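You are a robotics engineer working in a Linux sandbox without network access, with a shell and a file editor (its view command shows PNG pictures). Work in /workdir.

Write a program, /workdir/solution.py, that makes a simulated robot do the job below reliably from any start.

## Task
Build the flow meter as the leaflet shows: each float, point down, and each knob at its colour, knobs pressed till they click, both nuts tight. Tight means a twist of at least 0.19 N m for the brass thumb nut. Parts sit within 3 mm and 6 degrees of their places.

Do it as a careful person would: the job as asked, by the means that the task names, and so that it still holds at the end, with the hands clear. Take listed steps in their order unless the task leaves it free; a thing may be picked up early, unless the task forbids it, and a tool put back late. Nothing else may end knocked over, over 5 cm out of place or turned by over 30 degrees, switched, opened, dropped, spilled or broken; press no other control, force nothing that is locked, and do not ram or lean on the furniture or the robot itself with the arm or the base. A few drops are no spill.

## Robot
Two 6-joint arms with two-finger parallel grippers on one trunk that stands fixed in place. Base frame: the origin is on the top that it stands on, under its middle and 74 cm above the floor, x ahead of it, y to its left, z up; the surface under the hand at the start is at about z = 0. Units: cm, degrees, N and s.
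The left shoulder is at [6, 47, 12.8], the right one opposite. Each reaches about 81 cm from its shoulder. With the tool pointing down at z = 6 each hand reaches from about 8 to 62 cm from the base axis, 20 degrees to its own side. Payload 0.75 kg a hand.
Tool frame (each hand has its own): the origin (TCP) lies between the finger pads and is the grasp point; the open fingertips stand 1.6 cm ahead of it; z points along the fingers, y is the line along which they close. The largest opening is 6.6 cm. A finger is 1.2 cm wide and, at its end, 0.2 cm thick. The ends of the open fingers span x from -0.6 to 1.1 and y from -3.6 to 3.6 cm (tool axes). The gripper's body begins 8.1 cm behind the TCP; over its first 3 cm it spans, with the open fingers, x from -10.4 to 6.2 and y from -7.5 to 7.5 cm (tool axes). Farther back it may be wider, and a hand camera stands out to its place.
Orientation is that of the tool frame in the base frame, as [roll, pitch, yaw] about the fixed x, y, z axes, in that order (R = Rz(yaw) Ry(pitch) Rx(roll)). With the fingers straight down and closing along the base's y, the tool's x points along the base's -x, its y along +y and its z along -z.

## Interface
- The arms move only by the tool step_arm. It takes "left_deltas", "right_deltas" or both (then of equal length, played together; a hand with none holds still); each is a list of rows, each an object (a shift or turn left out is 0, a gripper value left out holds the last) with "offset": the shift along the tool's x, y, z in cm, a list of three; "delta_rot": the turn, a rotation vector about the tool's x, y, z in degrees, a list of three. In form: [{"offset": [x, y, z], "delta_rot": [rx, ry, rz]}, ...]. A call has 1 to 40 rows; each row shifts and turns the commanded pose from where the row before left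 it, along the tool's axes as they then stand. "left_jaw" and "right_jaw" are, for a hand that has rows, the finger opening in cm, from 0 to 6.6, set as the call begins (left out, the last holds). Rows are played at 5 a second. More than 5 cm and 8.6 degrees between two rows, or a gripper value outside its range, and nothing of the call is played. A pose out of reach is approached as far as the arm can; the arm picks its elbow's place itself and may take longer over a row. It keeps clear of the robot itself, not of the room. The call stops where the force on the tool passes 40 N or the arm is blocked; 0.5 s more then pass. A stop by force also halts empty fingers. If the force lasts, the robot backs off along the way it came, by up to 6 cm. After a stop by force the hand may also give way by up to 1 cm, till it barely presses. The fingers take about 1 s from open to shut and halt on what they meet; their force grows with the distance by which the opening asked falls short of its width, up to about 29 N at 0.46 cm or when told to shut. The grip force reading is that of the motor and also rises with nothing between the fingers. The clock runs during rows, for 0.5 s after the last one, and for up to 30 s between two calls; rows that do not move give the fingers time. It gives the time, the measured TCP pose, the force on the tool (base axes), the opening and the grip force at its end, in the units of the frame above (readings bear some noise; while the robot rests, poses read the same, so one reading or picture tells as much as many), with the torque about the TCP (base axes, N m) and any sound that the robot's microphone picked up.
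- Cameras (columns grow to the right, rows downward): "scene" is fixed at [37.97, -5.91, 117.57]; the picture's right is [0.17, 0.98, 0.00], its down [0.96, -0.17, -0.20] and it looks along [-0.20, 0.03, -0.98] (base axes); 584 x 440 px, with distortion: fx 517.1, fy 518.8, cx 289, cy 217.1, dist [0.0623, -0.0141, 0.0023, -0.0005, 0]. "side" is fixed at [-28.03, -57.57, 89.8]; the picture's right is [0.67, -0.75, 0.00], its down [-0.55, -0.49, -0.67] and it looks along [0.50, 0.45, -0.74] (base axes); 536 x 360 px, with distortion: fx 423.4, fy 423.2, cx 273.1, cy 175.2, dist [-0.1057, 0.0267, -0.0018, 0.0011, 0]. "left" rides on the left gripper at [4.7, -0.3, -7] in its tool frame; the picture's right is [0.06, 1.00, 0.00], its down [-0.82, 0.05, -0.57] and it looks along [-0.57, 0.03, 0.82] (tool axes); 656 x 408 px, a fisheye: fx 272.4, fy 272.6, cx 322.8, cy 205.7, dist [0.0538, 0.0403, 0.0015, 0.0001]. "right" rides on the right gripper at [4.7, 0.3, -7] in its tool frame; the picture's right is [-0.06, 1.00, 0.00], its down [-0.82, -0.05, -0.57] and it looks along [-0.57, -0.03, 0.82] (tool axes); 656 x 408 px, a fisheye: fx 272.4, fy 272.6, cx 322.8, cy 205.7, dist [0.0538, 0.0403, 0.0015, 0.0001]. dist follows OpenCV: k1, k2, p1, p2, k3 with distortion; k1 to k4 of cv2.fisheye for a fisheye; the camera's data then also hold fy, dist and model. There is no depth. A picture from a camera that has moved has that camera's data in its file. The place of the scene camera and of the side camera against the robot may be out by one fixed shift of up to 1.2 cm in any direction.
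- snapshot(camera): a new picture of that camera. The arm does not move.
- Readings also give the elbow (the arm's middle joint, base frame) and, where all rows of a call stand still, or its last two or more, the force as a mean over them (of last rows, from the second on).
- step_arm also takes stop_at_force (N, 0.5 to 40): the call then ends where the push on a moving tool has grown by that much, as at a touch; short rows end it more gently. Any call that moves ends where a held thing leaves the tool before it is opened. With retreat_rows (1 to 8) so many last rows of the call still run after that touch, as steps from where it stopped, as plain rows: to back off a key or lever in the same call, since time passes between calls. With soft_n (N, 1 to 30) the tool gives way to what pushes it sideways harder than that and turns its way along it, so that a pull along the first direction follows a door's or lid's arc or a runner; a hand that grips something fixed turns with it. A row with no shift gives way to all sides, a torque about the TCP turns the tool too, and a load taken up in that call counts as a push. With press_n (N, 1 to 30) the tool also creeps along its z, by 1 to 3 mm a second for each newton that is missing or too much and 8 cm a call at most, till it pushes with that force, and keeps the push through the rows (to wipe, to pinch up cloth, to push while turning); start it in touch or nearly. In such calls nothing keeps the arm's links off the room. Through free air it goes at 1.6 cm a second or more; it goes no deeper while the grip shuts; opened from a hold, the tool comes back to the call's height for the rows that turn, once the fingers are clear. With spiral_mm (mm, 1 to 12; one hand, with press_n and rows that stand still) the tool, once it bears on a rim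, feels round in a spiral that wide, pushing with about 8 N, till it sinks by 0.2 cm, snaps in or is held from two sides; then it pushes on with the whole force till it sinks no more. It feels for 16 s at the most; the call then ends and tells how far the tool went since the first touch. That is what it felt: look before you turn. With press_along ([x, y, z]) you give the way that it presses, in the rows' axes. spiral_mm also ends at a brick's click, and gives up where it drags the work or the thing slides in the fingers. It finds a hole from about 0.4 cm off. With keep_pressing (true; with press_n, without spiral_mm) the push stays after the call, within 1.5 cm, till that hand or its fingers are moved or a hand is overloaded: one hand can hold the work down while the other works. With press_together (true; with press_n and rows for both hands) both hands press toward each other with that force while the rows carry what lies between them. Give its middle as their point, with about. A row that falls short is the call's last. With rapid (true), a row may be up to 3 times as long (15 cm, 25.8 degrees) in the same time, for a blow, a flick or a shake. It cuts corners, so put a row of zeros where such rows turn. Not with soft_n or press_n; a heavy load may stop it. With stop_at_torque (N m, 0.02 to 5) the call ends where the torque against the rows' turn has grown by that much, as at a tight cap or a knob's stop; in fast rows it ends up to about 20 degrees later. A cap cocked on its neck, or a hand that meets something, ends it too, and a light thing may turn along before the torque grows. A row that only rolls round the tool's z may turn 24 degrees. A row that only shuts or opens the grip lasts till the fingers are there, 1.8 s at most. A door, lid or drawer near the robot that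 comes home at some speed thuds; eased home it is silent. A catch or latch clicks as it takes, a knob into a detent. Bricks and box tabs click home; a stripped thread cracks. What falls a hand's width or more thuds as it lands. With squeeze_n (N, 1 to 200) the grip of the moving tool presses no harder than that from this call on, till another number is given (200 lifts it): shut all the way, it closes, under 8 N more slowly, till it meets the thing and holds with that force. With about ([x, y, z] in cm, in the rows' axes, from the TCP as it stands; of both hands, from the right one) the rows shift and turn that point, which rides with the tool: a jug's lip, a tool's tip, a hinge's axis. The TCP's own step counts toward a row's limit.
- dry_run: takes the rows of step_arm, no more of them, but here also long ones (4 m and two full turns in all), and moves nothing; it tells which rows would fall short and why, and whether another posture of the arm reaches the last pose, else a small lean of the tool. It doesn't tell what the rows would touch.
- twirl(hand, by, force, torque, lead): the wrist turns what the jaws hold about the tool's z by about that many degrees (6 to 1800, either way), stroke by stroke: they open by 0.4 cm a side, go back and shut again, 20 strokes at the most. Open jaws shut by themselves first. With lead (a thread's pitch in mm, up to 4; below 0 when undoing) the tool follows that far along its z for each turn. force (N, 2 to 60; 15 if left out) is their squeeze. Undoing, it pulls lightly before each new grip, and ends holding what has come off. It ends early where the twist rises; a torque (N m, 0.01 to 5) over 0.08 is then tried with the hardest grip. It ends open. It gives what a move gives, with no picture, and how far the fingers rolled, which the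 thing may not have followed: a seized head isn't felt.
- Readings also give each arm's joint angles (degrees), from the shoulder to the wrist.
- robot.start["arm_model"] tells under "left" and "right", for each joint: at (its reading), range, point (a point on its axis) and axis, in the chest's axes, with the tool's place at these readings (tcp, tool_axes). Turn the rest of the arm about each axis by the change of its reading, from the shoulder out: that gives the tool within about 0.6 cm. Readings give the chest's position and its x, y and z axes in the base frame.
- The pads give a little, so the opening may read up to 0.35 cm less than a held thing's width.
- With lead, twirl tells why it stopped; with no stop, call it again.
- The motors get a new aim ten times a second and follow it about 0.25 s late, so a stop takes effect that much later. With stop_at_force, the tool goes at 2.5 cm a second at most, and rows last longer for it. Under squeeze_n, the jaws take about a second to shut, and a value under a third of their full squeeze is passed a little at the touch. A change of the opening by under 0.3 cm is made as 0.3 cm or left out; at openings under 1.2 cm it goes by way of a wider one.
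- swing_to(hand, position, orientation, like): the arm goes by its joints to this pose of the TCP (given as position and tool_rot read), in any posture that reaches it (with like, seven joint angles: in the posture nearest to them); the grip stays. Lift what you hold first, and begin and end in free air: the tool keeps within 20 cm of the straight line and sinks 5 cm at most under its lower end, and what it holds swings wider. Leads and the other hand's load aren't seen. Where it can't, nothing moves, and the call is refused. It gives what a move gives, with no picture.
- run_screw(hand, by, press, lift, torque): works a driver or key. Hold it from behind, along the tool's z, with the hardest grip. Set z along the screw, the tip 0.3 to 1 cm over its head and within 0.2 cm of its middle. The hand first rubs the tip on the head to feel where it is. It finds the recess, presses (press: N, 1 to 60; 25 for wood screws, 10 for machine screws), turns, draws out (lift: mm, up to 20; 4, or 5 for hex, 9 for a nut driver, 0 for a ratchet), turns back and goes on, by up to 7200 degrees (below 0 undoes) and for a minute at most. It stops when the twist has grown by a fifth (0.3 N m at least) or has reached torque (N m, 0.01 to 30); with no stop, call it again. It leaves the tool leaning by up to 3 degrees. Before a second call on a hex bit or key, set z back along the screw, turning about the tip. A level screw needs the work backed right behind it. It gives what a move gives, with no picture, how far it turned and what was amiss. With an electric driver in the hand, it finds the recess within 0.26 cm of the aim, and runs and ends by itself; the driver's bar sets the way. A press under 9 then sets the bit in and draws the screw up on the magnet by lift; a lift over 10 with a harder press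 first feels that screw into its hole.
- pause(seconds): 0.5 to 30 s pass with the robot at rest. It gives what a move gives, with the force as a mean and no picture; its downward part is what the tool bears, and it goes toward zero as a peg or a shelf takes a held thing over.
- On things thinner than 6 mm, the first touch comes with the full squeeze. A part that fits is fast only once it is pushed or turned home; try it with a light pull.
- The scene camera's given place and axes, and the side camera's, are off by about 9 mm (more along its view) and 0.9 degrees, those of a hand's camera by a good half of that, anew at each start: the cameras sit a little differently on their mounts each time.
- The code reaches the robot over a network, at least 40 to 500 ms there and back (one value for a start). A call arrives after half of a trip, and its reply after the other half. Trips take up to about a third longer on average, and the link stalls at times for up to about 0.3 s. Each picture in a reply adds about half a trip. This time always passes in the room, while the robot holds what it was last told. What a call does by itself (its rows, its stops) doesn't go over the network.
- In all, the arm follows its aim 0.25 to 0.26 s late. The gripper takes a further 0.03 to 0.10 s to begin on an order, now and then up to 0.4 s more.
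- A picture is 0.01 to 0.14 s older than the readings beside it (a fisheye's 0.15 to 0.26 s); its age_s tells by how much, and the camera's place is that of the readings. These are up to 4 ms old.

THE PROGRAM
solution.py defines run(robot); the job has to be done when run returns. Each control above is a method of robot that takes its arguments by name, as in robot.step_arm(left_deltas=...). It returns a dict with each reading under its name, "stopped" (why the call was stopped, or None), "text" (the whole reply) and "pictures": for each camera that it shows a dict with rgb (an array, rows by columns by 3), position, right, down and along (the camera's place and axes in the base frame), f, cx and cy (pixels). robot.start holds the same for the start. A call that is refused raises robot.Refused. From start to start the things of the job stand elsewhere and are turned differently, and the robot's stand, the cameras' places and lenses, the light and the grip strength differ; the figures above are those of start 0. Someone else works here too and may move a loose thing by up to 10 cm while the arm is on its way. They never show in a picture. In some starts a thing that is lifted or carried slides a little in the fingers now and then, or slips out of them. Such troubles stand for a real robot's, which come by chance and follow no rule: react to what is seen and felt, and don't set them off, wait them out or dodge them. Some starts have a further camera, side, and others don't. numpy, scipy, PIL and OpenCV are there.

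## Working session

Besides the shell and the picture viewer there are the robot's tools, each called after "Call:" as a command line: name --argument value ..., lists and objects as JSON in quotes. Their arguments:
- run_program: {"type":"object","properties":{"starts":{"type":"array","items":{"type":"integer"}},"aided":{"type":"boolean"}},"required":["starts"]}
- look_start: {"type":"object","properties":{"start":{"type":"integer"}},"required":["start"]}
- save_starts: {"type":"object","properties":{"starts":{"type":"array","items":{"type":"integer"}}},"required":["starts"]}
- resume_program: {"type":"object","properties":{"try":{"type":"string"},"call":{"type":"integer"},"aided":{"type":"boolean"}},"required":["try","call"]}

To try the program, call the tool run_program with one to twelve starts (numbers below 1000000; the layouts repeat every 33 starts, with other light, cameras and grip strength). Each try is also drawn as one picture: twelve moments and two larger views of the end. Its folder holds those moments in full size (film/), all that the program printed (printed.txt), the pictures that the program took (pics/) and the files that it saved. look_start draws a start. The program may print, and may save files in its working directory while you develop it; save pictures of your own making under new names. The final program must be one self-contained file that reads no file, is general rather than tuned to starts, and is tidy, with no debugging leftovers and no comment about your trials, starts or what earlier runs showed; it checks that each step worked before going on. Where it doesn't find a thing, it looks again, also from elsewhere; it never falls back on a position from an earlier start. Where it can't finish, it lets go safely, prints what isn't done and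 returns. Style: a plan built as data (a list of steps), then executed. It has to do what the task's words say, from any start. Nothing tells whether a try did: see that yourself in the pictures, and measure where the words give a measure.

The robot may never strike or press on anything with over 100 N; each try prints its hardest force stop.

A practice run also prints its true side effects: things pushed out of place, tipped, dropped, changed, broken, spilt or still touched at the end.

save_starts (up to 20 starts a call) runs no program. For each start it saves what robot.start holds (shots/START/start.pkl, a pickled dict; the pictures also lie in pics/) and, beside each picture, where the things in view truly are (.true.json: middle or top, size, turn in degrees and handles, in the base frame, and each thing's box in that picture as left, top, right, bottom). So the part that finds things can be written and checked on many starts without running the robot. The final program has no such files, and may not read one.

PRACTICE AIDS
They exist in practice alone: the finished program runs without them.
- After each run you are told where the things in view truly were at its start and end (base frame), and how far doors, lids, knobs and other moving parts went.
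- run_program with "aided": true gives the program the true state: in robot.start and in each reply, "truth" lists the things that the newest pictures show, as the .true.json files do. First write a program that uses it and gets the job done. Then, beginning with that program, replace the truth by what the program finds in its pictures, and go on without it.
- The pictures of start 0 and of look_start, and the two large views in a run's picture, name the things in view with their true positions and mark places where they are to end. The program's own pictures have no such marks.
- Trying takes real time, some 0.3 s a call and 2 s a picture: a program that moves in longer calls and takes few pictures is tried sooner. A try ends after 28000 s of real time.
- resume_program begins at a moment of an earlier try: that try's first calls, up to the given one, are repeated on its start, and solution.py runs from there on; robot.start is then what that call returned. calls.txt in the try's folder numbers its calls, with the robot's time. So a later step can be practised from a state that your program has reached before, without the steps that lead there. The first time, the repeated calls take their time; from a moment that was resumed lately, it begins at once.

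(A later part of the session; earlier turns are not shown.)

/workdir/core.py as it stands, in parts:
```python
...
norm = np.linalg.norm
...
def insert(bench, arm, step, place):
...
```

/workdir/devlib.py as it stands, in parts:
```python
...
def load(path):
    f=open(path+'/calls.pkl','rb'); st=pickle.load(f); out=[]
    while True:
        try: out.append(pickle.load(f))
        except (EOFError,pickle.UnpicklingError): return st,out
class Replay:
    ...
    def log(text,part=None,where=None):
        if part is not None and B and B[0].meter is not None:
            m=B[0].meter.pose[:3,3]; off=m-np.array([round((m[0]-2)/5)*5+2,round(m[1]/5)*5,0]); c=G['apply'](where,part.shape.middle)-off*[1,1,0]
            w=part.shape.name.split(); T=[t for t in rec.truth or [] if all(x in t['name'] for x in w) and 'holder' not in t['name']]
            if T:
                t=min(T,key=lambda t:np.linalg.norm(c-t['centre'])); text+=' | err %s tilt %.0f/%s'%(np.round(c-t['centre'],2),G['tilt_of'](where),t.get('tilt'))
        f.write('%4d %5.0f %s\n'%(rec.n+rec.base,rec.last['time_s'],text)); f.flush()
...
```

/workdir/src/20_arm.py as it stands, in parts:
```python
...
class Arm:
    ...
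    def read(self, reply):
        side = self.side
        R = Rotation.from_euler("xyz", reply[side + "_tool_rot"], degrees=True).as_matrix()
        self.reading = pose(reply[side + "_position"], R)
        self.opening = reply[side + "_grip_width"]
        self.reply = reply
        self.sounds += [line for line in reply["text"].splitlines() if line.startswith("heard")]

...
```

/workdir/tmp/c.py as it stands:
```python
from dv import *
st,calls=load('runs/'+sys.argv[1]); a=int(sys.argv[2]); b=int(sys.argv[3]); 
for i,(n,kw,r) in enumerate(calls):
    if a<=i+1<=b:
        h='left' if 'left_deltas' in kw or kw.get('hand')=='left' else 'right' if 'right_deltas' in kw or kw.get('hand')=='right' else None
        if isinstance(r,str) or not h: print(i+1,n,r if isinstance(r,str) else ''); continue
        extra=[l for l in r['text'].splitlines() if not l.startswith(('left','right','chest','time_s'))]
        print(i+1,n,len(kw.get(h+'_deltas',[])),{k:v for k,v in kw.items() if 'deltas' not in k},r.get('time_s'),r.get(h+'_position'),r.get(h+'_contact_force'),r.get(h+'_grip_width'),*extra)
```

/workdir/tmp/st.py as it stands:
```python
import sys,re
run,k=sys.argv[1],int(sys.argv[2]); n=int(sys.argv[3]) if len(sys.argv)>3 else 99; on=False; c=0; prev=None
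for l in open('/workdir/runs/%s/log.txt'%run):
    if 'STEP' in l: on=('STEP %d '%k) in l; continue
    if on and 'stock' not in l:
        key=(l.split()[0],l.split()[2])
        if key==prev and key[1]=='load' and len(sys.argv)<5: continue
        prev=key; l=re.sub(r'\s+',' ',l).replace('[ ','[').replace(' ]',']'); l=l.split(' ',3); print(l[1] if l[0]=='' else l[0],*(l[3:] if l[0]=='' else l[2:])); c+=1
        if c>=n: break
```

```bash
cd /workdir && sed -n '/def roll/,/^$/p' src/20_arm.py; cat > tmp/nut1.py <<'EOF'
import sys,glob,pickle,re,numpy as np
sys.path.insert(0,'/workdir')
import devlib
def series(r):
    st,calls=devlib.load(r)
    steps={int(m.group(2)):int(m.group(1)) for m in re.finditer(r'^ *(\d+) +\d+ STEP (\d+)',open(r+'/log.txt').read(),re.M)}
    for k in (16,17):
        if k+1 not in steps: continue
        rows=[];prev=None
        for i in range(steps[k],steps[k+1]):
            n,kw,rep=calls[i]
            if not isinstance(rep,dict) or n!='step_arm': continue
            side='left' if 'left_deltas' in kw else 'right'
            d=kw[side+'_deltas']; rot=np.sum([x.get('delta_rot',[0,0,0]) for x in d],0)
            p=np.array(rep[side+'_position'])
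            T=[t for t in rep.get('truth') or [] if 'nut' in t['name'] and t['centre'][2]>13 and np.linalg.norm(np.array(t['centre'][:2])-p[:2])<2]
            rows.append((i,rot[2],rep[side+'_grip_width'],rep[side+'_wrist_torque'][2],rep[side+'_joint angles'][-1],T[0]['yaw'] if T else np.nan,T[0]['centre'][2] if T else np.nan,rep[side+'_gripper_force']))
        yield k,np.array(rows)
if __name__=='__main__':
    for k,a in series(sys.argv[1]):
        print(k); np.set_printoptions(suppress=True,linewidth=200); print(np.round(a[-int(sys.argv[2]):],2))
EOF
python3 tmp/nut1.py runs/036_start206 42
```

```text
    def roll(self, by):
        """Turns the wrist alone; gives the twist (N m) that is read against a clockwise turn."""
        self.send(self.command @ pose(R=turn(Z, np.linspace(0, by, int(abs(by) / 20) + 2)[1:])))
        return self.reply[self.side + "_wrist_torque"][2]

16
[[869.     5.     1.87   0.19  95.3     nan    nan  28.  ]
 [870.     5.     1.87   0.31  90.1     nan    nan  27.8 ]
 [871.     0.     3.35   0.06  89.6     nan    nan   0.1 ]
 [872.   -50.35   3.35  -0.09 139.      nan    nan   0.1 ]
 [873.     0.36   3.35   0.04 139.8     nan    nan   0.  ]
 [874.     0.     1.9    0.06 139.8     nan    nan  27.6 ]
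 [875.     5.     1.9    0.23 134.9     nan    nan  27.6 ]
 [876.     5.     1.87   0.18 130.1     nan    nan  27.7 ]
 [877.     5.     1.87   0.2  125.1     nan    nan  28.8 ]
 [878.     5.     1.87   0.3  120.2     nan    nan  27.7 ]
 [879.     5.     1.87   0.34 115.7     nan    nan  28.3 ]
 [880.     5.     1.9    0.31 110.2     nan    nan  28.1 ]
 [881.     5.     1.9    0.25 105.4     nan    nan  28.1 ]
 [882.     5.     1.87   0.18 100.      nan    nan  27.9 ]
 [883.     5.     1.87   0.16  95.      nan    nan  27.5 ]
 [884.     5.     1.87   0.26  90.4     nan    nan  28.6 ]
 [885.     0.     3.35   0.07  90.      nan    nan   0.1 ]
 [886.   -49.84   3.35  -0.09 138.8     nan    nan   0.  ]
 [887.    -0.15   3.35   0.03 139.8     nan    nan   0.1 ]
 [888.     0.     1.9    0.07 139.8     nan    nan  28.1 ]
 [889.     5.     1.9    0.23 134.9     nan    nan  28.  ]
 [890.     5.     1.87   0.17 130.4     nan    nan  27.8 ]
 [891.     5.     1.87   0.17 125.4     nan    nan  27.7 ]
 [892.     5.     1.87   0.28 120.5     nan    nan  27.9 ]
 [893.     5.     1.87   0.31 115.8     nan    nan  27.7 ]
 [894.     5.     1.9    0.25 110.2     nan    nan  28.3 ]
 [895.     5.     1.9    0.27 105.2     nan    nan  28.2 ]
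 [896.     5.     1.9    0.2  100.2     nan    nan  28.4 ]
 [897.     5.     1.87   0.15  95.      nan    nan  28.1 ]
 [898.     5.     1.87   0.23  90.      nan    nan  28.1 ]
 [899.     0.     3.35   0.08  89.8     nan    nan   0.  ]
 [900.   -50.08   3.35  -0.07 138.9     nan    nan   0.2 ]
 [901.    -0.09   3.35  -0.02 139.8     nan    nan   0.  ]
 [902.     0.06   3.35   0.01 140.      nan    nan   0.1 ]
 [903.     0.     1.87  -0.02 140.      nan    nan  28.1 ]
 [904.     5.     1.9    0.29 135.8     nan    nan  28.  ]
 [905.     5.     1.9    0.23 130.7     nan    nan  28.  ]
 [906.     5.     1.87   0.14 125.5     nan    nan  27.7 ]
 [907.     5.     1.85   0.19 120.7     nan    nan  28.2 ]
 [908.     5.     1.85   0.34 115.9     nan    nan  28.5 ]
 [909.     0.     3.35   0.1  115.2     nan    nan   0.  ]
 [910.     0.32   3.35  -0.04 114.8     nan    nan   0.  ]]
17
[[ 985.     35.      1.87    0.08   -5.       nan     nan   28.4 ]
 [ 986.     35.      1.87    0.07   30.       nan     nan   28.1 ]
 [ 987.     35.      1.87    0.09   65.1      nan     nan   28.  ]
 [ 988.     35.      1.87    0.1   100.       nan     nan   28.2 ]
 [ 989.     35.      1.87    0.09  135.2      nan     nan   27.8 ]
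 [ 990.      0.      3.38    0.09  135.4      nan     nan    0.1 ]
 [ 991.   -280.1     3.38   -0.07 -143.6      nan     nan    0.  ]
 [ 992.      0.01    3.38    0.03 -144.8      nan     nan    0.  ]
 [ 993.      0.      1.9     0.08 -144.8      nan     nan   28.5 ]
 [ 994.     35.      1.9     0.09 -110.       nan     nan   28.2 ]
 [ 995.     35.      1.9     0.08  -75.1      nan     nan   28.3 ]
 [ 996.     35.      1.9     0.09  -40.2      nan     nan   28.4 ]
 [ 997.     35.      1.9     0.11   -5.2      nan     nan   28.  ]
 [ 998.     35.      1.9     0.1    29.9      nan     nan   28.  ]
 [ 999.     35.      1.9     0.05   65.1      nan     nan   27.5 ]
 [1000.     35.      1.9     0.1    99.9      nan     nan   28.1 ]
 [1001.     35.      1.9     0.09  134.9      nan     nan   27.5 ]
 [1002.      0.      3.38    0.07  135.2      nan     nan    0.1 ]
 [1003.   -279.97    3.38   -0.09 -143.4      nan     nan    0.  ]
 [1004.      0.06    3.38    0.09 -144.5      nan     nan    0.1 ]
 [1005.     -0.03    3.38    0.   -144.6      nan     nan    0.1 ]
 [1006.     -0.03    3.38    0.06 -144.6      nan     nan    0.  ]
 [1007.     -0.02    3.38    0.07 -144.6      nan     nan    0.1 ]
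 [1008.     -0.02    3.38    0.06 -144.6      nan     nan    0.  ]
 [1009.      0.      1.87    0.08 -144.5      nan     nan   28.2 ]
 [1010.     35.      1.87    0.08 -109.9      nan     nan   27.8 ]
 [1011.     35.      1.87    0.12  -75.       nan     nan   28.2 ]
 [1012.     35.      1.87    0.06  -39.9      nan     nan   28.1 ]
 [1013.     35.      1.87    0.05   -4.9      nan     nan   28.5 ]
 [1014.     35.      1.87    0.07   30.       nan     nan   28.  ]
 [1015.     35.      1.87    0.24   64.7      nan     nan   28.  ]
 [1016.      5.      1.87    0.32   69.8      nan     nan   27.9 ]
 [1017.      5.      1.87    0.26   74.5      nan     nan   27.8 ]
 [1018.      5.      1.87    0.37   79.7      nan     nan   27.9 ]
 [1019.      5.      1.87    0.33   84.5      nan     nan   27.9 ]
 [1020.      5.      1.9     0.28   90.1      nan     nan   27.7 ]
 [1021.      5.      1.9     0.24   95.1      nan     nan   27.6 ]
 [1022.      5.      1.85    0.21   99.8      nan     nan   28.3 ]
 [1023.      5.      1.85    0.24  104.9      nan     nan   28.3 ]
 [1024.      5.      1.85    0.33  109.7      nan     nan   28.  ]
 [1025.      0.      3.33    0.07  110.2      nan     nan    0.1 ]
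 [1026.     -1.06    3.33   -0.01  110.2      nan     nan    0.1 ]]
```

```bash
cd /workdir && python3 tmp/st.py 036_start206 2 | cut -c1-190 | head -60; echo; python3 tmp/st.py 036_start227 3 | cut -c1-190 | head -50
```

```text
205 blue knob left cost 1.0 final True lean 0 0 at [9.77 28.15 0.9] opening 3.4 
208 blue knob 0.92/40 [0.09 0.03 -0. 0. -0.03 0.] | err [-0.2 -0.21 -0.] tilt 0/0 
208 way round 0.92/40 0.60/39 -9.7 
228 blue knob 0.77/34 [0.02 0.02 0.05 -0.04 0. -0.] | err [-0.18 -0.23 0.05] tilt 0/0 
229 grip off [-0.5 -0.06 0.46 -0.01 0.49 0.2] width 1.85 force 28.1 
232 load 0.68/29 [-0.01 0.02 -0.01 0.03 -0.35 0.01] w 1.85 | err [-0.19 -0.2 0.02] tilt 0/0 
235 load 0.76/32 [-0. -0.01 -0.02 -0.03 -0.05 -0.] w 1.85 | err [-0.04 -0.01 0.08] tilt 0/0 
235 meter 0.90/137 [0. 0. -0.02 -0.1 -0.02 0.05] 
238 load 0.77/32 [0.02 -0.01 -0.02 -0.02 -0.1 -0.] w 1.85 | err [-0. -0.04 0.11] tilt 1/1 
238 meter 0.89/123 [0.02 -0. -0.02 -0.08 -0.02 0.07] 
247 settled [0.11 0.1 1.05 -0.3 -0.02] F [-1.1, 3.1, 0.4] 1.85 
248 plunged [0.08 0.13 0.96 0.5 -0.04] F [0.7, -4.8, 8.2] 1.85 
249 borne 2.5 [0.08 0.07 0.87 0.5 -0.04] F [-0.6, -0.3, 10.3] 1.85 
250 borne 2.5 [0.08 0.06 0.86 0.5 -0.04] F [-1.2, 5.0, 10.0] 1.85 
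253 load 0.76/32 [-0. 0. -0. -0.01 -0.21 0.] w 1.85 | err [-0.03 -0.03 0.11] tilt 1/1 
260 settled [-0.04 -0.07 1.31 -0.48 -0.03] F [-1.3, 2.1, 1.9] 1.85 
261 plunged [0. 0.1 0.93 0.02 -0.14] F [-0.9, 0.6, 10.7] 1.85 
262 borne 2.5 [0. 0.1 0.93 0.02 -0.14] F [0.0, 1.2, 11.5] 1.85 
265 load 0.79/33 [0. 0. -0. -0.02 -0.15 0.] w 1.85 | err [-0.07 -0.09 0.05] tilt 1/1 
273 settled [0.05 -0.05 1.16 -0.25 -0.08] F [0.1, -1.7, 0.5] 1.85 
274 plunged [0.04 0.06 0.89 0.05 0.21] F [-2.0, 4.9, 6.6] 1.85 
275 borne 2.5 [0.04 0.06 0.89 0.05 0.21] F [-0.3, 3.0, 9.2] 1.85 
276 spiral [0.09 0.03 0.16 0.45 0.08] F [-1.4, 0.8, 1.4] 1.85 ['the left tool went since the first touch: [-0.04, 0.04, -0.76]', 'stopped in row 1 (left hand): it sank and bears again, or is
277 borne 2.5 [0.1 0. 0.34 0.25 -0.42] F [1.9, -6.6, -6.9] 1.85 
278 borne 6 [0.13 0.01 0.41 0.26 -1.01] F [2.3, -7.4, -6.9] 1.85 
281 load 0.80/34 [0.01 0. -0. -0.01 -0.12 0.] w 1.85 | err [0. -0.07 0.11] tilt 2/1 
281 TROUBLE blue knob: the blue knob does not come to rest on its seat 
288 load 0.75/31 [-0.01 0. -0.01 -0.01 -0.27 0.] w 1.85 | err [-0.03 -0.1 0.07] tilt 2/1 
288 meter 0.90/154 [0.01 0. -0. -0.07 -0.01 0.09] 
291 load 0.79/33 [0.01 -0. -0. -0.03 0.01 -0.] w 1.85 | err [-0.05 -0.03 0.08] tilt 0/1 
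291 meter 0.89/129 [-0. 0. -0.02 -0.06 -0.02 0.07] 
299 settled [0. 0.02 1.43 0.03 -0.15] F [-0.4, 0.4, 0.4] 1.85 
300 plunged [0. 0.17 1. 0.33 -0.16] F [0.2, -0.6, 10.5] 1.85 
301 borne 2.5 [0.01 0.17 0.99 0.33 -0.16] F [0.0, -0.8, 10.1] 1.85 
304 load 0.78/33 [0. -0. -0.01 -0.02 -0.04 -0.] w 1.85 | err [-0.06 -0.07 0.08] tilt 0/1 
312 settled [-0.01 -0.13 1.23 -0.55 -0.09] F [-1.5, 6.7, -1.6] 1.85 
313 plunged [0.02 0.08 0.9 -0.04 -0.2] F [-0.2, 1.4, 11.7] 1.85 
314 borne 2.5 [0.03 0.07 0.9 0.06 -0.2] F [-1.8, 8.3, 7.6] 1.85 
317 load 0.80/33 [0. -0. -0. -0.01 -0.1 -0.] w 1.85 | err [0.01 -0.03 0.1] tilt 0/1 
322 settled [-0.04 0.06 1.43 0.07 0.02] F [-0.3, -1.9, 1.2] 1.85 
323 plunged [0.04 0.03 0.64 0.36 -0.11] F [-0.1, -0.9, 1.9] 1.85 
324 lowered [0.03 0.04 0.28 0.37 -0.12] F [-1.0, -0.9, 2.3] 1.85 
325 borne 2.5 [0.04 0.05 0.14 0.47 -0.13] F [0.8, -5.2, 9.1] 1.85 
326 borne 2.5 [0.04 0.05 0.13 0.47 -0.13] F [0.5, -4.3, 9.4] 1.85 
326 release [0.04 0.05 0.13 0.47 -0.13] F [0.5, -4.3, 9.4] 1.85 
330 seat 0.78/34 [-0.06 -0.04 0.02 -0.06 -0.28 0.] | err [-0.03 -0.07 -0.07] tilt 0/0 
335 press 6 [-0.13 0.01 1.93] F [-2.3, -2.8, 12.4] 0.0 
336 press 16 [-0.17 -0. 1.81] F [0.5, 2.1, 20.7] 0.0 ['heard: snap'] 

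208 sleeve left cost 2.2 final True lean 22 22 at [38.3 -7.35 4.94] opening 2.7 
211 rack 0.94/74 [0.01 -0.05 -0.05 -0. -0. -0.04] 
211 sleeve 0.80/46 [0.01 -0.01 -0. -0.15 -0.19 0.] 
218 rack 0.93/51 [0.03 0.01 -0.04 -0. -0.01 0.04] 
218 sleeve 0.76/44 [0.01 -0.01 -0.01 -0.09 0.04 0.] 
219 grip off [-0.09 -0.06 0.03 -0.14 0.3 -0.05] width 1.13 force 32.7 
222 load 0.79/55 [-0.03 0.02 0. 0.31 -0.72 -0.] w 1.13 | err [-0.21 -0.11 -0.01] tilt 1/0 
225 load 0.77/53 [-0.02 0. 0.01 0.08 0.18 0.] w 1.13 | err [0.25 -0.06 0.04] tilt 1/1 
225 meter 0.96/173 [0.01 -0.03 -0. 0. 0.01 0.] 
228 load 0.77/53 [-0.01 0. 0.01 -0. 0.04 0.] w 1.13 | err [0.26 -0.08 0.13] tilt 1/1 
228 meter 0.96/176 [0.03 -0.03 0. 0. 0.02 0.02] 
232 settled [-0. -0.03 11.53 -0.06 0.08] F [-0.2, -0.7, 2.4] 1.13 
233 plunged [0.01 0.04 10.63 0.03 -0.02] F [0.2, -0.5, 2.0] 1.13 
234 lowered [0.04 0.03 0.33 0.08 -0.06] F [0.9, -1.1, 2.2] 1.13 
234 release [0.04 0.03 0.33 0.08 -0.06] F [0.9, -1.1, 2.2] 1.13 
238 seat 0.85/55 [0.06 -0.01 -0.01 -0.44 -0.19 -0.] | err [0.18 -0.01 0.02] tilt 0/0 
```

```bash
cd /workdir && python3 tmp/st.py 036_start217 15 | cut -c1-170 | head -50; echo; python3 tmp/st.py 036_start221 15 | cut -c1-170 | head -50
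```

```text
583 head bar right cost 4.9 final True lean 25 25 at [2.39 -21.79 0.8] opening 5.8 
586 head bar 0.71/76 [-0.09 0.29 0.15 -0.07 0.01 -0.31] | err [0.08 0.35 0.15] tilt 0/0 
591 head bar 0.73/86 [-0.03 0.02 0.03 -0.05 -0.01 0.07] | err [0.07 0.39 0.18] tilt 0/0 
592 grip off [-0.05 -0.04 0.07 -0.37 0.1 0.2] width 4.38 force 33.2 
595 load 0.67/80 [-0.01 0.01 -0.02 0.01 -0.04 -0.43] w 4.38 | err [-0.01 0.35 0.26] tilt 0/0 
596 TROUBLE head bar: the right arm stopped: stopped in row 8 (right hand): the held thing left the tool; the commanded pose is now the measured one 
667 head bar right cost 5.1 final True lean 25 25 at [3.97 -18.2 0.8] opening 5.8 
670 head bar 0.74/78 [0. -0.12 0.12 0.29 -0.01 0.06] | err [0.02 0.15 0.12] tilt 0/0 
674 head bar 0.73/87 [0.03 0.07 0.01 -0.33 -0.01 -0.03] | err [-0.05 0.14 0.14] tilt 0/0 
675 grip off [0.03 0.01 0.07 -0.32 0.29 -0.24] width 4.38 force 32.5 
678 load 0.65/78 [0.06 0.01 -0. -0.02 -0.1 0.22] w 4.38 | err [0.09 0.15 0.22] tilt 0/0 
681 load 0.59/70 [0.03 -0. 0.01 -0.03 0.1 0.01] w 4.36 | err [0. -0.08 0.17] tilt 1/1 
681 meter 0.00/0 [-31.38 -9.81 -0.02 0. 0. -0.21] 
684 load 0.63/75 [-0. -0. -0. -0.03 -0.02 0.] w 4.36 | err [0.06 -0.09 0.1] tilt 2/1 
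684 meter 0.00/0 [-31.38 -9.81 -0.02 0. 0. -0.21] 
691 settled [0. -0.02 3.28 -0.08 -0.31] F [4.7, 7.9, -1.7] 4.36 
692 plunged [-0.02 0.07 2.9 0.21 -0.02] F [6.0, 9.9, 3.7] 4.38 
693 borne 2.5 [0. -0.14 2.6 -0.3 -0.18] F [-1.3, -2.6, -1.2] 4.38 
694 lowered [-0. -0.02 0.4 -0.37 0.25] F [3.8, 4.9, 3.6] 4.38 
695 borne 2.5 [0.01 -0.06 0.31 -0.17 0.08] F [-0.3, -0.9, 1.0] 4.38 
696 borne 2.5 [-0.01 -0.05 0.17 -0.18 0.09] F [1.7, 4.8, 3.9] 4.38 
697 borne 2.5 [0.02 -0.06 0.12 -0.28 0.09] F [3.2, 5.9, 4.2] 4.38 
697 release [0.02 -0.06 0.12 -0.28 0.09] F [3.2, 5.9, 4.2] 4.38 
701 seat 0.68/61 [0.01 0.06 0.08 -0.23 0.1 0.31] | err [0.02 0.06 0.11] tilt 0/0 

622 head bar right cost 1.0 final True lean 0 0 at [8.74 -20.57 0.8] opening 5.8 
625 head bar 0.76/89 [-0.02 0.01 0.06 0.16 0.01 -0.03] | err [-0.08 0.13 0.06] tilt 0/0 
629 head bar 0.71/80 [0.02 -0.05 0.05 0.06 -0. 0.03] | err [-0.04 0.09 0.11] tilt 0/0 
630 grip off [0.08 -0.04 0.14 0.11 -0.06 -0.06] width 4.37 force 32.7 
631 TROUBLE head bar: the right arm stopped: stopped in row 5 (right hand): the held thing left the tool; the commanded pose is now the measured one 
702 head bar right cost 1.0 final True lean 0 0 at [8.71 -20.89 0.8] opening 5.8 
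705 head bar 0.77/90 [0.01 -0.03 0.06 0.14 0. -0.11] | err [-0.06 0.08 0.06] tilt 0/0 
709 head bar 0.73/83 [-0.02 -0.03 0.05 0.12 -0. 0.08] | err [-0.07 0.05 0.11] tilt 0/0 
710 grip off [-0.06 0. 0.14 0.23 0.06 0.27] width 4.37 force 32.5 
713 load 0.67/76 [0.01 0.01 -0. 0. -0.16 -0.19] w 4.37 | err [-0.01 0.02 0.13] tilt 0/0 
716 load 0.66/76 [0. -0. 0. -0.01 0.01 0.] w 4.37 | err [-0.01 -0.14 0.13] tilt 1/1 
716 meter 0.00/0 [-31.74 9.96 -0.01 0. 0. 0.25] 
719 load 0.67/76 [0. -0. 0.01 -0.01 -0.05 -0.05] w 4.37 | err [-0.03 -0.07 0.1] tilt 0/1 
719 meter 0.99/17 [-0.01 0. 0. 0. -0. 0.01] 
727 settled [0.03 -0.01 3.42 -0.12 -0.07] F [1.0, 0.5, 1.1] 4.37 
728 plunged [0.04 -0.07 2.44 0.09 -0.15] F [1.1, -0.1, 0.9] 4.37 
729 lowered [0.05 -0.02 0.6 -0. -0.14] F [0.5, -0.2, 5.8] 4.38 
730 borne 2.5 [0.04 -0.02 0.6 0.1 -0.14] F [1.5, 2.2, 10.9] 4.37 
731 borne 6 [0.05 -0.01 0.59 0.2 -0.23] F [0.7, 0.4, 12.3] 4.37 
734 load 0.42/40 [-0.02 -0.08 0.09 -0.04 2.02 -0.23] w 4.37 | err [0.08 -0.03 0.53] tilt 2/0 
734 release [0. -0.07 0.16 0.2 -0.12] F [0.9, -0.1, 1.6] 4.37 
738 seat 0.77/75 [-0.01 -0.1 0.13 0.29 0.04 -0.18] | err [-0.02 -0.1 0.15] tilt 0/0 
```

```bash
cd /workdir && cat src/20_arm.py; python3 tmp/c.py 036_start206 274 281 | cut -c1-330
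```

```text
# ---------------------------------------------------------------- the arms

UPPER_ARM, FOREARM, HAND = np.array([6.0, 0.0, 30.0]), 30.0, 20.0
JOINT_LOW = np.array([-165, -95, 22, -110, 14, -170.0])
JOINT_HIGH = np.array([165, 66, 165, 110, 122, 170.0])
SLACK = np.array([0.2, 0.5, 0.3, 0.12, 0.17, 0.22])  # how far friction holds each joint behind its aim
STIFFNESS = np.array([43, 265, 227, 10.4, 37, 10.4])  # N m for each radian
ROLL = np.eye(6)[5]
WIDE_OPEN = 6.6


class Arm:
    """One arm with its gripper and camera.

    The joints' readings are off by constant offsets, and the shoulder is not
    quite where it is said to be; the calibration finds both. joints and pose
    are the corrected ones, and so are all goals.
    """

    def __init__(self, robot, side):
        self.robot, self.side = robot, side
        start = robot.start
        self.shoulder = np.add(start["arm_model"][side]["point"][1], start["chest position"])
        self.outward = np.sign(self.shoulder[1])
        self.offsets, self.misplaced, self.sag = np.zeros(6), pose(), np.zeros(6)
        self.sounds = []
        self.read(start)
        self.given_mount = inverse(self.reading) @ camera_pose(start["pictures"][side])
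        self.mount, self.seen_mount = self.given_mount, None
        self.command = self.reading
        self.jaw = self.opening
        self.load = None

    def links(self, q):
        """The elbow's and the wrist's places and the tool's pose at these joint angles."""
        q = np.moveaxis(np.asarray(q, float), -1, 0)
        upper = turn(Z, q[0]) @ turn(Y, q[1])
        fore = upper @ turn(Y, q[2] - 90)
        tool = fore @ turn(X, q[3]) @ turn(Y, q[4]) @ turn(X, q[5]) @ turn(Y, 90)
        elbow = self.shoulder + upper @ UPPER_ARM
        wrist = elbow + FOREARM * fore[..., 0]
        tool = pose(wrist + HAND * tool[..., 2], tool)
        return apply(self.misplaced, elbow), apply(self.misplaced, wrist), self.misplaced @ tool

    def tool_at(self, q):
        return self.links(q)[2]

    def joints_for(self, tool, spare=0.05):
        """Joint angles, elbow up, for tool poses; NaN where the arm has not this much length to spare."""
        tool = inverse(self.misplaced) @ tool
        x, y, z = np.moveaxis(tool[..., :3, 3] - HAND * tool[..., :3, 2] - self.shoulder, -1, 0)
        far, upper = np.sqrt(x * x + y * y + z * z), norm(UPPER_ARM)
        short = far > upper + FOREARM - spare
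        at_shoulder = np.arccos(np.clip((upper**2 + far**2 - FOREARM**2) / (2 * upper * far), -1, 1))
        at_elbow = np.arccos(np.clip((upper**2 + FOREARM**2 - far**2) / (2 * upper * FOREARM), -1, 1))
        crank = np.arctan2(UPPER_ARM[0], UPPER_ARM[2])
        a, b, c = np.degrees([np.arctan2(y, x), np.arctan2(np.hypot(x, y), z) - at_shoulder - crank,
                              np.pi - at_elbow + crank])
        M = np.swapaxes(turn(Z, a) @ turn(Y, b + c - 90), -1, -2) @ tool[..., :3, :3] @ turn(Y, -90)
        d, e, f = np.degrees([np.arctan2(M[..., 1, 0], -M[..., 2, 0]), np.arccos(np.clip(M[..., 0, 0], -1, 1)),
                              np.arctan2(M[..., 0, 1], M[..., 0, 2])])
        return np.where(short[..., None], np.nan, np.stack([a, b, c, d, e, f], -1))

    def leeway(self, q):
        """How far joint angles are from the nearest end of their range; below 0 out of reach."""
        return np.nan_to_num(np.minimum(q - JOINT_LOW, JOINT_HIGH - q).min(-1), nan=-99)

    def read(self, reply):
        side = self.side
        R = Rotation.from_euler("xyz", reply[side + "_tool_rot"], degrees=True).as_matrix()
        self.reading = pose(reply[side + "_position"], R)
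        self.opening = reply[side + "_grip_width"]
        self.reply = reply
        self.sounds += [line for line in reply["text"].splitlines() if line.startswith("heard")]

    def corrected(self, reading):
        """The true joint angles at a pose as the robot reads it."""
        return self.joints_for(self.misplaced @ reading, -np.inf) + self.offsets

    def as_read(self, q):
        return inverse(self.misplaced) @ self.tool_at(np.asarray(q) - self.offsets)

    @property
    def joints(self):
        return self.corrected(self.reading)

    @property
    def pose(self):
        return self.tool_at(self.joints)

    def divide(self, path, step, angle, eased=False):
        """The path from its first set of joint angles on, in legs of at most this step and angle."""
        legs = []
        for a, b in zip(path, path[1:]):
            poses = self.tool_at(np.linspace(a, b, 7))
            moves = 6 * twist_of(inverse(poses[:-1]) @ poses[1:])
            count = max(norm(moves[:, :3], axis=1).max() / step, norm(moves[:, 3:], axis=1).max() / angle,
                        np.abs(b - a).max() / angle)
            parts = np.linspace(0, 1, int(1.5 * count + 3 if eased else count + 2))[1:, None]
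            legs += list(a + (b - a) * (parts**2 * (3 - 2 * parts) if eased else parts))
        return np.array(legs)

    def rows(self, poses):
        """Rows that lead through these poses, to two decimals as the robot takes them, and the pose at their end."""
        rows, here = [], self.command
        for goal in poses:
            step = np.round(twist_of(inverse(here) @ goal), 2)
            rows.append({"offset": step[:3].tolist(), "delta_rot": step[3:].tolist()})
            here = here @ twist(step)
        return {self.side + "_deltas": rows}, here

    def can_reach(self, path):
        """Whether the robot itself finds that the arm can take these joint angles in turn."""
        rows = self.rows(self.as_read(self.divide([self.joints, *path], 15, 30)))[0]
        return "fall short" not in self.robot.dry_run(**rows)["text"]

    def send(self, goals, jaw=None, **options):
        """Plays a row for each pose, given as the robot reads it. Only a call with options may end early."""
        settings = dict(options)
        if jaw is not None:
            self.jaw = settings[self.side + "_jaw"] = float(np.clip(jaw, 0, WIDE_OPEN))
        for first in range(0, len(goals), 40):
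            rows, end = self.rows(goals[first:first + 40])
            self.read(self.robot.step_arm(**rows, **settings))
            why = self.reply["stopped"] or ("out of reach" if "out of reach" in self.reply["text"] else None)
            self.command = self.reading if why else end
            if why and not options:
                raise Trouble(f"the {self.side} arm stopped: {why}")

    def play(self, aims, jaw=None, **options):
        """Aims at each set of joint angles in turn."""
        self.send(self.as_read(self.divide([self.corrected(self.command), *aims], 4.5, 8.0)), jaw, **options)

    def roll(self, by):
        """Turns the wrist alone; gives the twist (N m) that is read against a clockwise turn."""
        self.send(self.command @ pose(R=turn(Z, np.linspace(0, by, int(abs(by) / 20) + 2)[1:])))
        return self.reply[self.side + "_wrist_torque"][2]

    def follow(self, path, jaw=None, eased=False, learn=0.7):
        """Moves through joint angles, aiming beyond them by what each joint sags and sticks."""
        path = self.divide([self.joints, *path], 3.5, 6.5, eased)
        heading = np.clip(np.diff(path, axis=0, prepend=[self.joints]) / 0.05, -1, 1)
        self.play(path + self.sag + SLACK * heading, jaw)
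        self.sag = np.clip(self.sag + learn * np.abs(heading[-1]) * (path[-1] - self.joints), -2, 2)

    def slide(self, goal, step=0.8, **options):
        """Moves the tool on a straight line to a pose."""
        count = int(norm(goal[:3, 3] - self.pose[:3, 3]) / step) + 1
        path = self.joints_for(between(self.pose, goal, np.linspace(0, 1, count + 1)[1:]))
        if not np.isfinite(path).all():
            raise Trouble(f"the {self.side} arm is too short")
        self.follow(path, **options)

    def settle(self, goal, tolerance, point=(0, 0, 1), tries=8):
        """Brings a point of the tool level with and over its place at the goal.

        Each try backs off a little and comes down again, so that friction
        holds every joint from the side from which it goes on.
        """
        q, lower = self.joints_for(np.array([goal, shifted(goal, -0.5 * Z)]))
        if not np.isfinite(q).all():
            raise Trouble(f"the {self.side} arm is too short")
        down = np.where(lower - q < -0.01, -1, 1)
        back = q - down * [0.3, 0.6, 0.7, 0.4, 0.5, 0.4]
        sag, heights = self.sag, []
        for count in range(tries):
            miss = apply(self.pose, point) - apply(goal, point)
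            heights.append(miss[2])
            if norm(miss * [1, 1, 0.5]) < tolerance * (1 + 0.1 * count):
                return
            if count > 2 and min(heights[-3:]) > 0.28 and self.reply[self.side + "_contact_force"][2] > 5:
                self.sag = sag
                raise Trouble(f"something is in the {self.side} hand's way")
            self.follow([back, q - 0.2 * down, q], learn=0.6)

    def push(self, force, point, shift=(0, 0, 0)):
        """Aims each joint at a shift of the tool, and beyond by as much as makes a point of it bear with a force (N)."""
        q = self.joints
        levers = (apply(self.tool_at(q + 0.01 * np.eye(6)), point) - apply(self.pose, point)) / np.radians(0.01)
        beyond = np.degrees(0.01 * levers @ force / STIFFNESS) + np.nan_to_num(self.joints_for(shifted(self.pose, shift)) - q)
        beyond += SLACK * np.clip(beyond / 0.2, -1, 1)
        self.play(np.linspace(self.corrected(self.command), q + self.sag + beyond, 4)[1:])

    def grip(self, jaw):
        self.send([self.command], jaw)

    def rest(self, seconds=0.5):
        self.read(self.robot.pause(seconds=seconds))


def camera_pose(picture):
    axes = np.array([picture["right"], picture["down"], picture["along"]], float).T
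    return pose(picture["position"], Rotation.from_matrix(axes).as_matrix())
274 step_arm 3 {} 496.2 [16.68, -4.77, 5.32] [-2.0, 4.9, 6.6] 1.85
275 step_arm 3 {} 497.5 [16.68, -4.77, 5.32] [-0.3, 3.0, 9.2] 1.85
276 step_arm 1 {'press_n': 8, 'spiral_mm': 3} 502.4 [16.65, -4.74, 4.59] [-1.4, 0.8, 1.4] 1.85 the left tool went since the first touch: [-0.04, 0.04, -0.76] stopped in row 1 (left hand): it sank and bears again, or is held from two sides; the commanded pose is now the measured one
277 step_arm 3 {} 503.6 [16.64, -4.73, 4.79] [1.9, -6.6, -6.9] 1.85
278 step_arm 3 {} 504.9 [16.64, -4.75, 4.88] [2.3, -7.4, -6.9] 1.85
279 step_arm 3 {} 506.1 [16.49, -4.4, 5.85] [0.2, -1.9, -2.0] 1.85
280 pause 
281 snapshot 
```

```bash
cd /workdir && python3 tmp/st.py 036_start227 4 | cut -c1-190 | head -50
```

```text
240 sleeve right cost 3.1 final True lean 23 22 at [38.65 -24.98 4.85] opening 2.7 
243 rack 0.93/87 [-0. 0.1 0.07 0.06 -0. 0.09] 
243 sleeve 0.80/47 [0. -0.01 -0. 0.05 0. 0.] 
247 rack 0.93/86 [0.03 -0.02 -0. 0.03 -0.01 -0.13] 
247 sleeve 0.73/42 [-0. 0.01 -0.01 -0.07 -0.05 0.] 
248 grip off [-0.02 0.06 0.07 0.1 0.02 0.05] width 1.13 force 33.4 
251 load 0.80/55 [-0.03 0.01 0. -0.18 -1.2 0.] w 1.13 | err [-0.37 0.04 0.08] tilt 1/1 
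251 TROUBLE sleeve: the sleeve is held awkwardly 
258 load 0.83/57 [-0. -0. 0. 0.05 -0. -0.] w 1.13 | err [-0.12 0.23 -0.01] tilt 1/1 
261 load 0.78/54 [0. 0. 0. 0.04 0.04 0.] w 1.13 | err [-0.15 0.3 0.07] tilt 0/0 
264 borne 1.5 [0.28 0.06 0.01 -0.03 -0.85] F [-0.3, 1.7, 9.6] 1.12 
264 down [0.28 0.06 0.01 -0.03 -0.85] F [-0.3, 1.7, 9.6] 1.12 
268 sleeve left cost 0.7 final True lean 0 0 at [22. -2. 4.25] opening 2.7 
271 sleeve 0.58/44 [-0.11 -0.06 -0. -0.22 0.02 -0.] | err [-0.11 0.08 -0.05] tilt 0/0 
275 sleeve 0.67/51 [0.04 0. 0.04 -0.11 0.13 0.] | err [-0.1 0.03 -0.01] tilt 0/0 
276 grip off [0.02 -0.06 0.04 -0.21 -0. -0.02] width 1.18 force 33.3 
279 load 0.75/51 [-0.01 0.02 -0.01 0.32 -0.08 -0.01] w 1.18 | err [-0.11 0.1 0.05] tilt 1/1 
282 load 0.74/50 [0.01 -0. 0.01 -0.03 -0.05 -0.] w 1.18 | err [0.04 0.03 -0.02] tilt 0/1 
282 meter 0.92/92 [-0. 0.02 -0.03 0. -0.01 0.] 
285 load 0.69/47 [-0.01 0. -0. 0.03 0. 0.] w 1.18 | err [0.05 -0.07 -0.04] tilt 1/1 
285 meter 0.92/87 [0.01 0.01 -0.04 0.02 -0.01 -0.01] 
290 settled [0.05 0.05 11.53 -0.03 -0.09] F [6.0, -9.6, 3.0] 1.18 
291 plunged [0.03 0.04 10.52 -0.01 -0.19] F [5.7, -8.3, 3.0] 1.18 
292 lowered [0.16 0.08 0.59 0.24 -0.94] F [1.8, -2.7, 2.7] 1.18 
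292 release [0.16 0.08 0.59 0.24 -0.94] F [1.8, -2.7, 2.7] 1.18 
296 seat 0.72/46 [0.07 -0.06 0. -0.56 -0.13 0.] | err [-0.04 -0.02 -0.02] tilt 1/0 
```

```bash
cd /workdir && grep -h -A3 " spiral \[" runs/03[3-6]_*/log.txt | sed 's/np.float64//g' | cut -c1-120 | tr -s ' ' | head -90; python3 tmp/c.py 036_start217 595 600 | cut -c1-200;  python3 tmp/c.py 036_start221 630 635 | cut -c1-200
```

```text
 745 1165 spiral [-0.03 -0.45 -0.06 -1.27 0.21] F [1.0, 4.1, 4.2] 4.37 ['the right tool went since the first touch: 
 746 1166 push 5 [ 0.03 -0.39 -0.06 -0.99 0.34] F [-3.6, 0.4, 21.6] 4.37 
 747 1167 push 8 [ 0.04 -0.38 -0.06 -0.9 0.45] F [-2.6, 0.0, 26.4] 4.37 
 748 1168 release [ 0.05 -0.38 -0.05 -0.93 0.65] F [-3.1, -1.4, 16.2] 4.37 
--
 190 357 spiral [ 0.08 0.03 0.09 -0.5 -1.14] F [-1.1, 1.5, -0.3] 1.87 ['the left tool went since the first touch:
 191 358 push 5 [ 0.12 0. 0.06 -0.7 -1.34] F [1.1, -0.3, 12.7] 1.87 
 192 359 release [ 0.12 0. 0.07 -0.7 -1.34] F [0.4, 0.4, 6.4] 1.87 
 196 363 seat 0.78/34 [ 0.09 -0.03 0.03 -0.26 0.06 0. ] | err [ 0.15 -0.1 -0.06] tilt 0/0
--
 254 447 spiral [ 0.08 -0.01 0.01 -0.83 -1.27] F [0.4, 0.6, 4.4] 1.89 ['the left tool went since the first touch: [
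 255 448 push 5 [ 0.08 -0.01 0. -0.83 -1.27] F [-1.1, 1.2, 9.7] 1.89 
 256 450 release [ 0.08 0.01 0.03 -0.73 -1.28] F [0.4, -1.6, 3.1] 1.89 
 260 453 seat 0.67/30 [ 0.09 -0.02 0.03 -0.01 0.13 0. ] | err [ 0.18 -0.08 -0.04] tilt 0/0
--
 427 718 spiral [ 0.3 -0.02 -0.23 -0.07 -1.03] F [-5.5, 7.8, 9.7] 1.88 ['the left tool went since the first touch: 
 428 719 push 5 [ 1.09 -0.06 -0.25 -0.21 -3.25] F [-0.8, -1.1, 22.9] 1.88 
 429 720 push 12 [ 1.54 -0.11 -1.06 -0.45 -4.35] F [-0.7, -1.2, 26.5] 1.91 
 430 722 push 16 [ 1.72 -0.14 -1.86 -0.52 -4.96] F [-3.1, 2.6, 27.1] 1.91 
--
 258 434 spiral [ 0.04 0.01 0.17 0.54 -0.31] F [-0.2, 1.0, 2.4] 1.87 ['the left tool went since the first touch: 
 259 436 push 5 [ 0.06 0.01 0.16 0.62 -0.71] F [3.5, -0.8, 8.5] 1.87 
 260 437 release [ 0.06 0.01 0.17 0.71 -1.01] F [2.4, 0.4, 0.6] 1.87 
 264 441 seat 0.77/34 [-0.08 -0.04 -0.12 -0.1 -0.3 0.03] | err [-0.09 -0.03 -0.23] tilt 0/0
--
1741 3090 spiral [ 0.64 -0.04 -0.05 0.15 -0.09] F [-1.2, -0.5, 2.3] 1.85 ['the right tool went since the first touch
1741 3090 release [ 0.64 -0.04 -0.05 0.15 -0.09] F [-1.2, -0.5, 2.3] 1.85 ['the right tool went since the first touc
1745 3094 seat 0.79/35 [ 0.05 -0.06 0.7 0.45 0.23 -0. ]
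1749 3106 nut 0.81/69 [0. 0.02 0.6 ]
--
 231 457 spiral [ 0.09 0.03 -0.01 0.18 -0.33] F [-1.3, -0.5, 3.9] 1.89 ['the left tool went since the first touch:
 231 457 release [ 0.09 0.03 -0.01 0.18 -0.33] F [-1.3, -0.5, 3.9] 1.89 ['the left tool went since the first touch
 235 462 seat 0.85/37 [-0.1 -0.04 -0.04 -0.02 0.07 0. ] | err [-0.12 -0.07 -0.12] tilt 0/0
 240 475 press 6 [0.03 0.03 1.9 ] F [0.3, -0.6, 13.1] 0.0 
--
 280 549 spiral [ 0.17 0.02 0.05 0.2 -1.48] F [2.7, -7.4, 5.0] 1.89 ['the left tool went since the first touch: 
 280 549 release [ 0.17 0.02 0.05 0.2 -1.48] F [2.7, -7.4, 5.0] 1.89 ['the left tool went since the first touch:
 284 554 seat 0.79/35 [ 0.03 -0.12 0.01 -0.13 -0.24 0. ] | err [ 0.01 -0.08 -0.09] tilt 0/0
 290 564 press 6 [0.08 0.09 1.89] F [-3.7, 7.7, 4.9] 0.0 
--
 190 370 spiral [ 0.1 0.05 0.09 0.3 -0.51] F [-1.8, 7.2, 10.1] 1.87 ['the left tool went since the first touch:
 190 370 release [ 0.1 0.05 0.09 0.3 -0.51] F [-1.8, 7.2, 10.1] 1.87 ['the left tool went since the first touch
 194 374 seat 0.68/30 [ 0.03 -0.08 0.04 0.07 0.13 0. ] | err [ 0.06 -0.14 -0.02] tilt 0/0
 199 393 press 6 [0.03 0.02 1.89] F [-0.4, 0.5, 9.5] 0.0 
--
 276 502 spiral [0.09 0.03 0.16 0.45 0.08] F [-1.4, 0.8, 1.4] 1.85 ['the left tool went since the first touch: [-0.0
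 277 504 borne 2.5 [ 0.1 0. 0.34 0.25 -0.42] F [1.9, -6.6, -6.9] 1.85 
 278 505 borne 6 [ 0.13 0.01 0.41 0.26 -1.01] F [2.3, -7.4, -6.9] 1.85 
 281 507 load 0.80/34 [ 0.01 0. -0. -0.01 -0.12 0. ] w 1.85 | err [ 0. -0.07 0.11] tilt 2/1
--
 239 425 spiral [ 0.07 0. 0.15 0.02 -0.66] F [-2.5, 4.4, -1.4] 1.89 ['the left tool went since the first touch:
 240 426 borne 2.5 [ 0.09 -0. 0.15 -0.48 -0.95] F [4.8, -7.9, 5.0] 1.89 
 240 426 release [ 0.09 -0. 0.15 -0.48 -0.95] F [4.8, -7.9, 5.0] 1.89 
 244 430 seat 0.78/34 [ 0.05 -0.06 0.04 -0.22 0.35 0. ] | err [ 0.01 -0.06 -0.04] tilt 0/0
595 snapshot 
596 step_arm 31 {} 1007.4 [5.53, -15.42, 13.16] [0.0, 0.1, -0.1] 0.0 stopped in row 8 (right hand): the held thing left the tool; the commanded pose is now the measured one
597 pause 
598 step_arm 1 {} 1009.5 [30.01, 51.44, 25.82] [-3.3, -0.1, -3.3] 6.6
599 pause 
600 step_arm 1 {} 1011.7 [5.04, -15.5, 13.84] [-1.5, 1.1, -2.9] 0.0
630 step_arm 1 {'right_jaw': 0.0} 963.9 [8.39, -20.12, 1.95] [-0.5, 0.9, 4.1] 4.37
631 step_arm 7 {} 965.9 [8.32, -20.26, 5.19] [0.2, 2.1, 0.2] 0.0 stopped in row 5 (right hand): the held thing left the tool; the commanded pose is now the measured one
632 pause 
633 step_arm 1 {} 967.7 [29.51, 50.67, 26.21] [-2.8, 0.6, -3.5] 6.6
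634 pause 
635 step_arm 1 {} 969.7 [7.93, -20.18, 5.93] [-0.1, -0.8, -3.5] 0.0
```

```bash
cd /workdir && cat > tmp/q30.py <<'EOF'
import sys,glob,numpy as np
sys.path.insert(0,'/workdir')
import devlib
from scipy.spatial.transform import Rotation
for r in sorted(glob.glob('runs/03[456]_*')):
    st,calls=devlib.load(r)
    for i,(n,kw,rep) in enumerate(calls[:-4]):
        if isinstance(rep,dict) and n=='step_arm' and 'now the measured' in rep['text']:
            side='left' if 'left_deltas' in kw else 'right'
            p0=np.array(rep[side+'_position']); R=Rotation.from_euler('xyz',rep[side+'_tool_rot'],degrees=True).as_matrix()
            out=[]
            for j in range(i+1,i+5):
                n2,kw2,rep2=calls[j]
                if not isinstance(rep2,dict) or side+'_position' not in rep2: continue
                d=kw2.get(side+'_deltas')
                out.append((n2[:4],np.round(R@np.sum([x['offset'] for x in d],0),2).tolist() if d else '',np.round(np.array(rep2[side+'_position'])-p0,2).tolist()))
                if d: break
            print(r[5:],i+1,(rep['stopped'] or '')[:60][-30:],out[0][2],out[-1][1:])
EOF
python3 tmp/q30.py | head -70
```

```text
034_start125 1741  it sank and bears again, or i [0.03, 0.0, 0.03] ([0.0, 0.0, 0.0], [0.03, 0.0, 0.03])
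034_start126 1219  the held thing left the tool; [0.0, 0.0, 0.0] ([0.27, -0.05, 1.08], [-0.13, -0.09, 0.26])
034_start126 1267  the held thing left the tool; [0.0, 0.0, 0.02] ([-0.11, 0.06, 1.02], [-0.28, -0.09, 0.44])
034_start130 1074 : the held thing left the tool [-0.01, -0.01, -0.01] ([-0.07, 0.19, 0.22], [-0.13, -0.06, 0.38])
035_start193 549  the force on the tool passed  [0.0, 0.0, 0.01] ([0.36, 0.67, 1.65], [0.11, 0.4, 1.16])
035_start193 1133 the force on the tool passed i [0.01, -0.01, -0.27] ([0.11, 0.03, 2.53], [-0.02, -0.02, 1.75])
035_start193 1138  the arm was blocked; the comm [0.01, 0.0, 0.01] ([0.14, -0.11, 5.85], [-0.11, 0.09, 2.15])
035_start193 1143 the held thing left the tool;  [0.0, 0.01, 0.02] ([0.14, -0.02, 0.85], [-0.02, 0.0, 1.14])
035_start196 231 it sank and bears again, or is [0.02, -0.04, 0.0] ([0.0, 0.0, 0.0], [0.02, -0.04, 0.0])
036_start201 280 it sank and bears again, or is [0.02, -0.05, -0.05] ([0.0, 0.0, 0.0], [0.02, -0.05, -0.05])
036_start206 276 it sank and bears again, or is [-0.01, 0.01, 0.2] ([-0.35, 0.13, 1.31], [-0.01, 0.01, 0.2])
036_start217 596  the held thing left the tool; [0.0, 0.0, 0.0] ([-0.65, 0.18, 1.23], [-0.49, -0.08, 0.68])
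036_start220 239 it sank and bears again, or is [0.01, -0.01, -0.01] ([-0.32, -0.07, -0.08], [0.01, -0.01, -0.01])
036_start221 631  the held thing left the tool; [0.0, 0.0, 0.0] ([-0.44, 0.4, 1.28], [-0.39, 0.08, 0.74])
```

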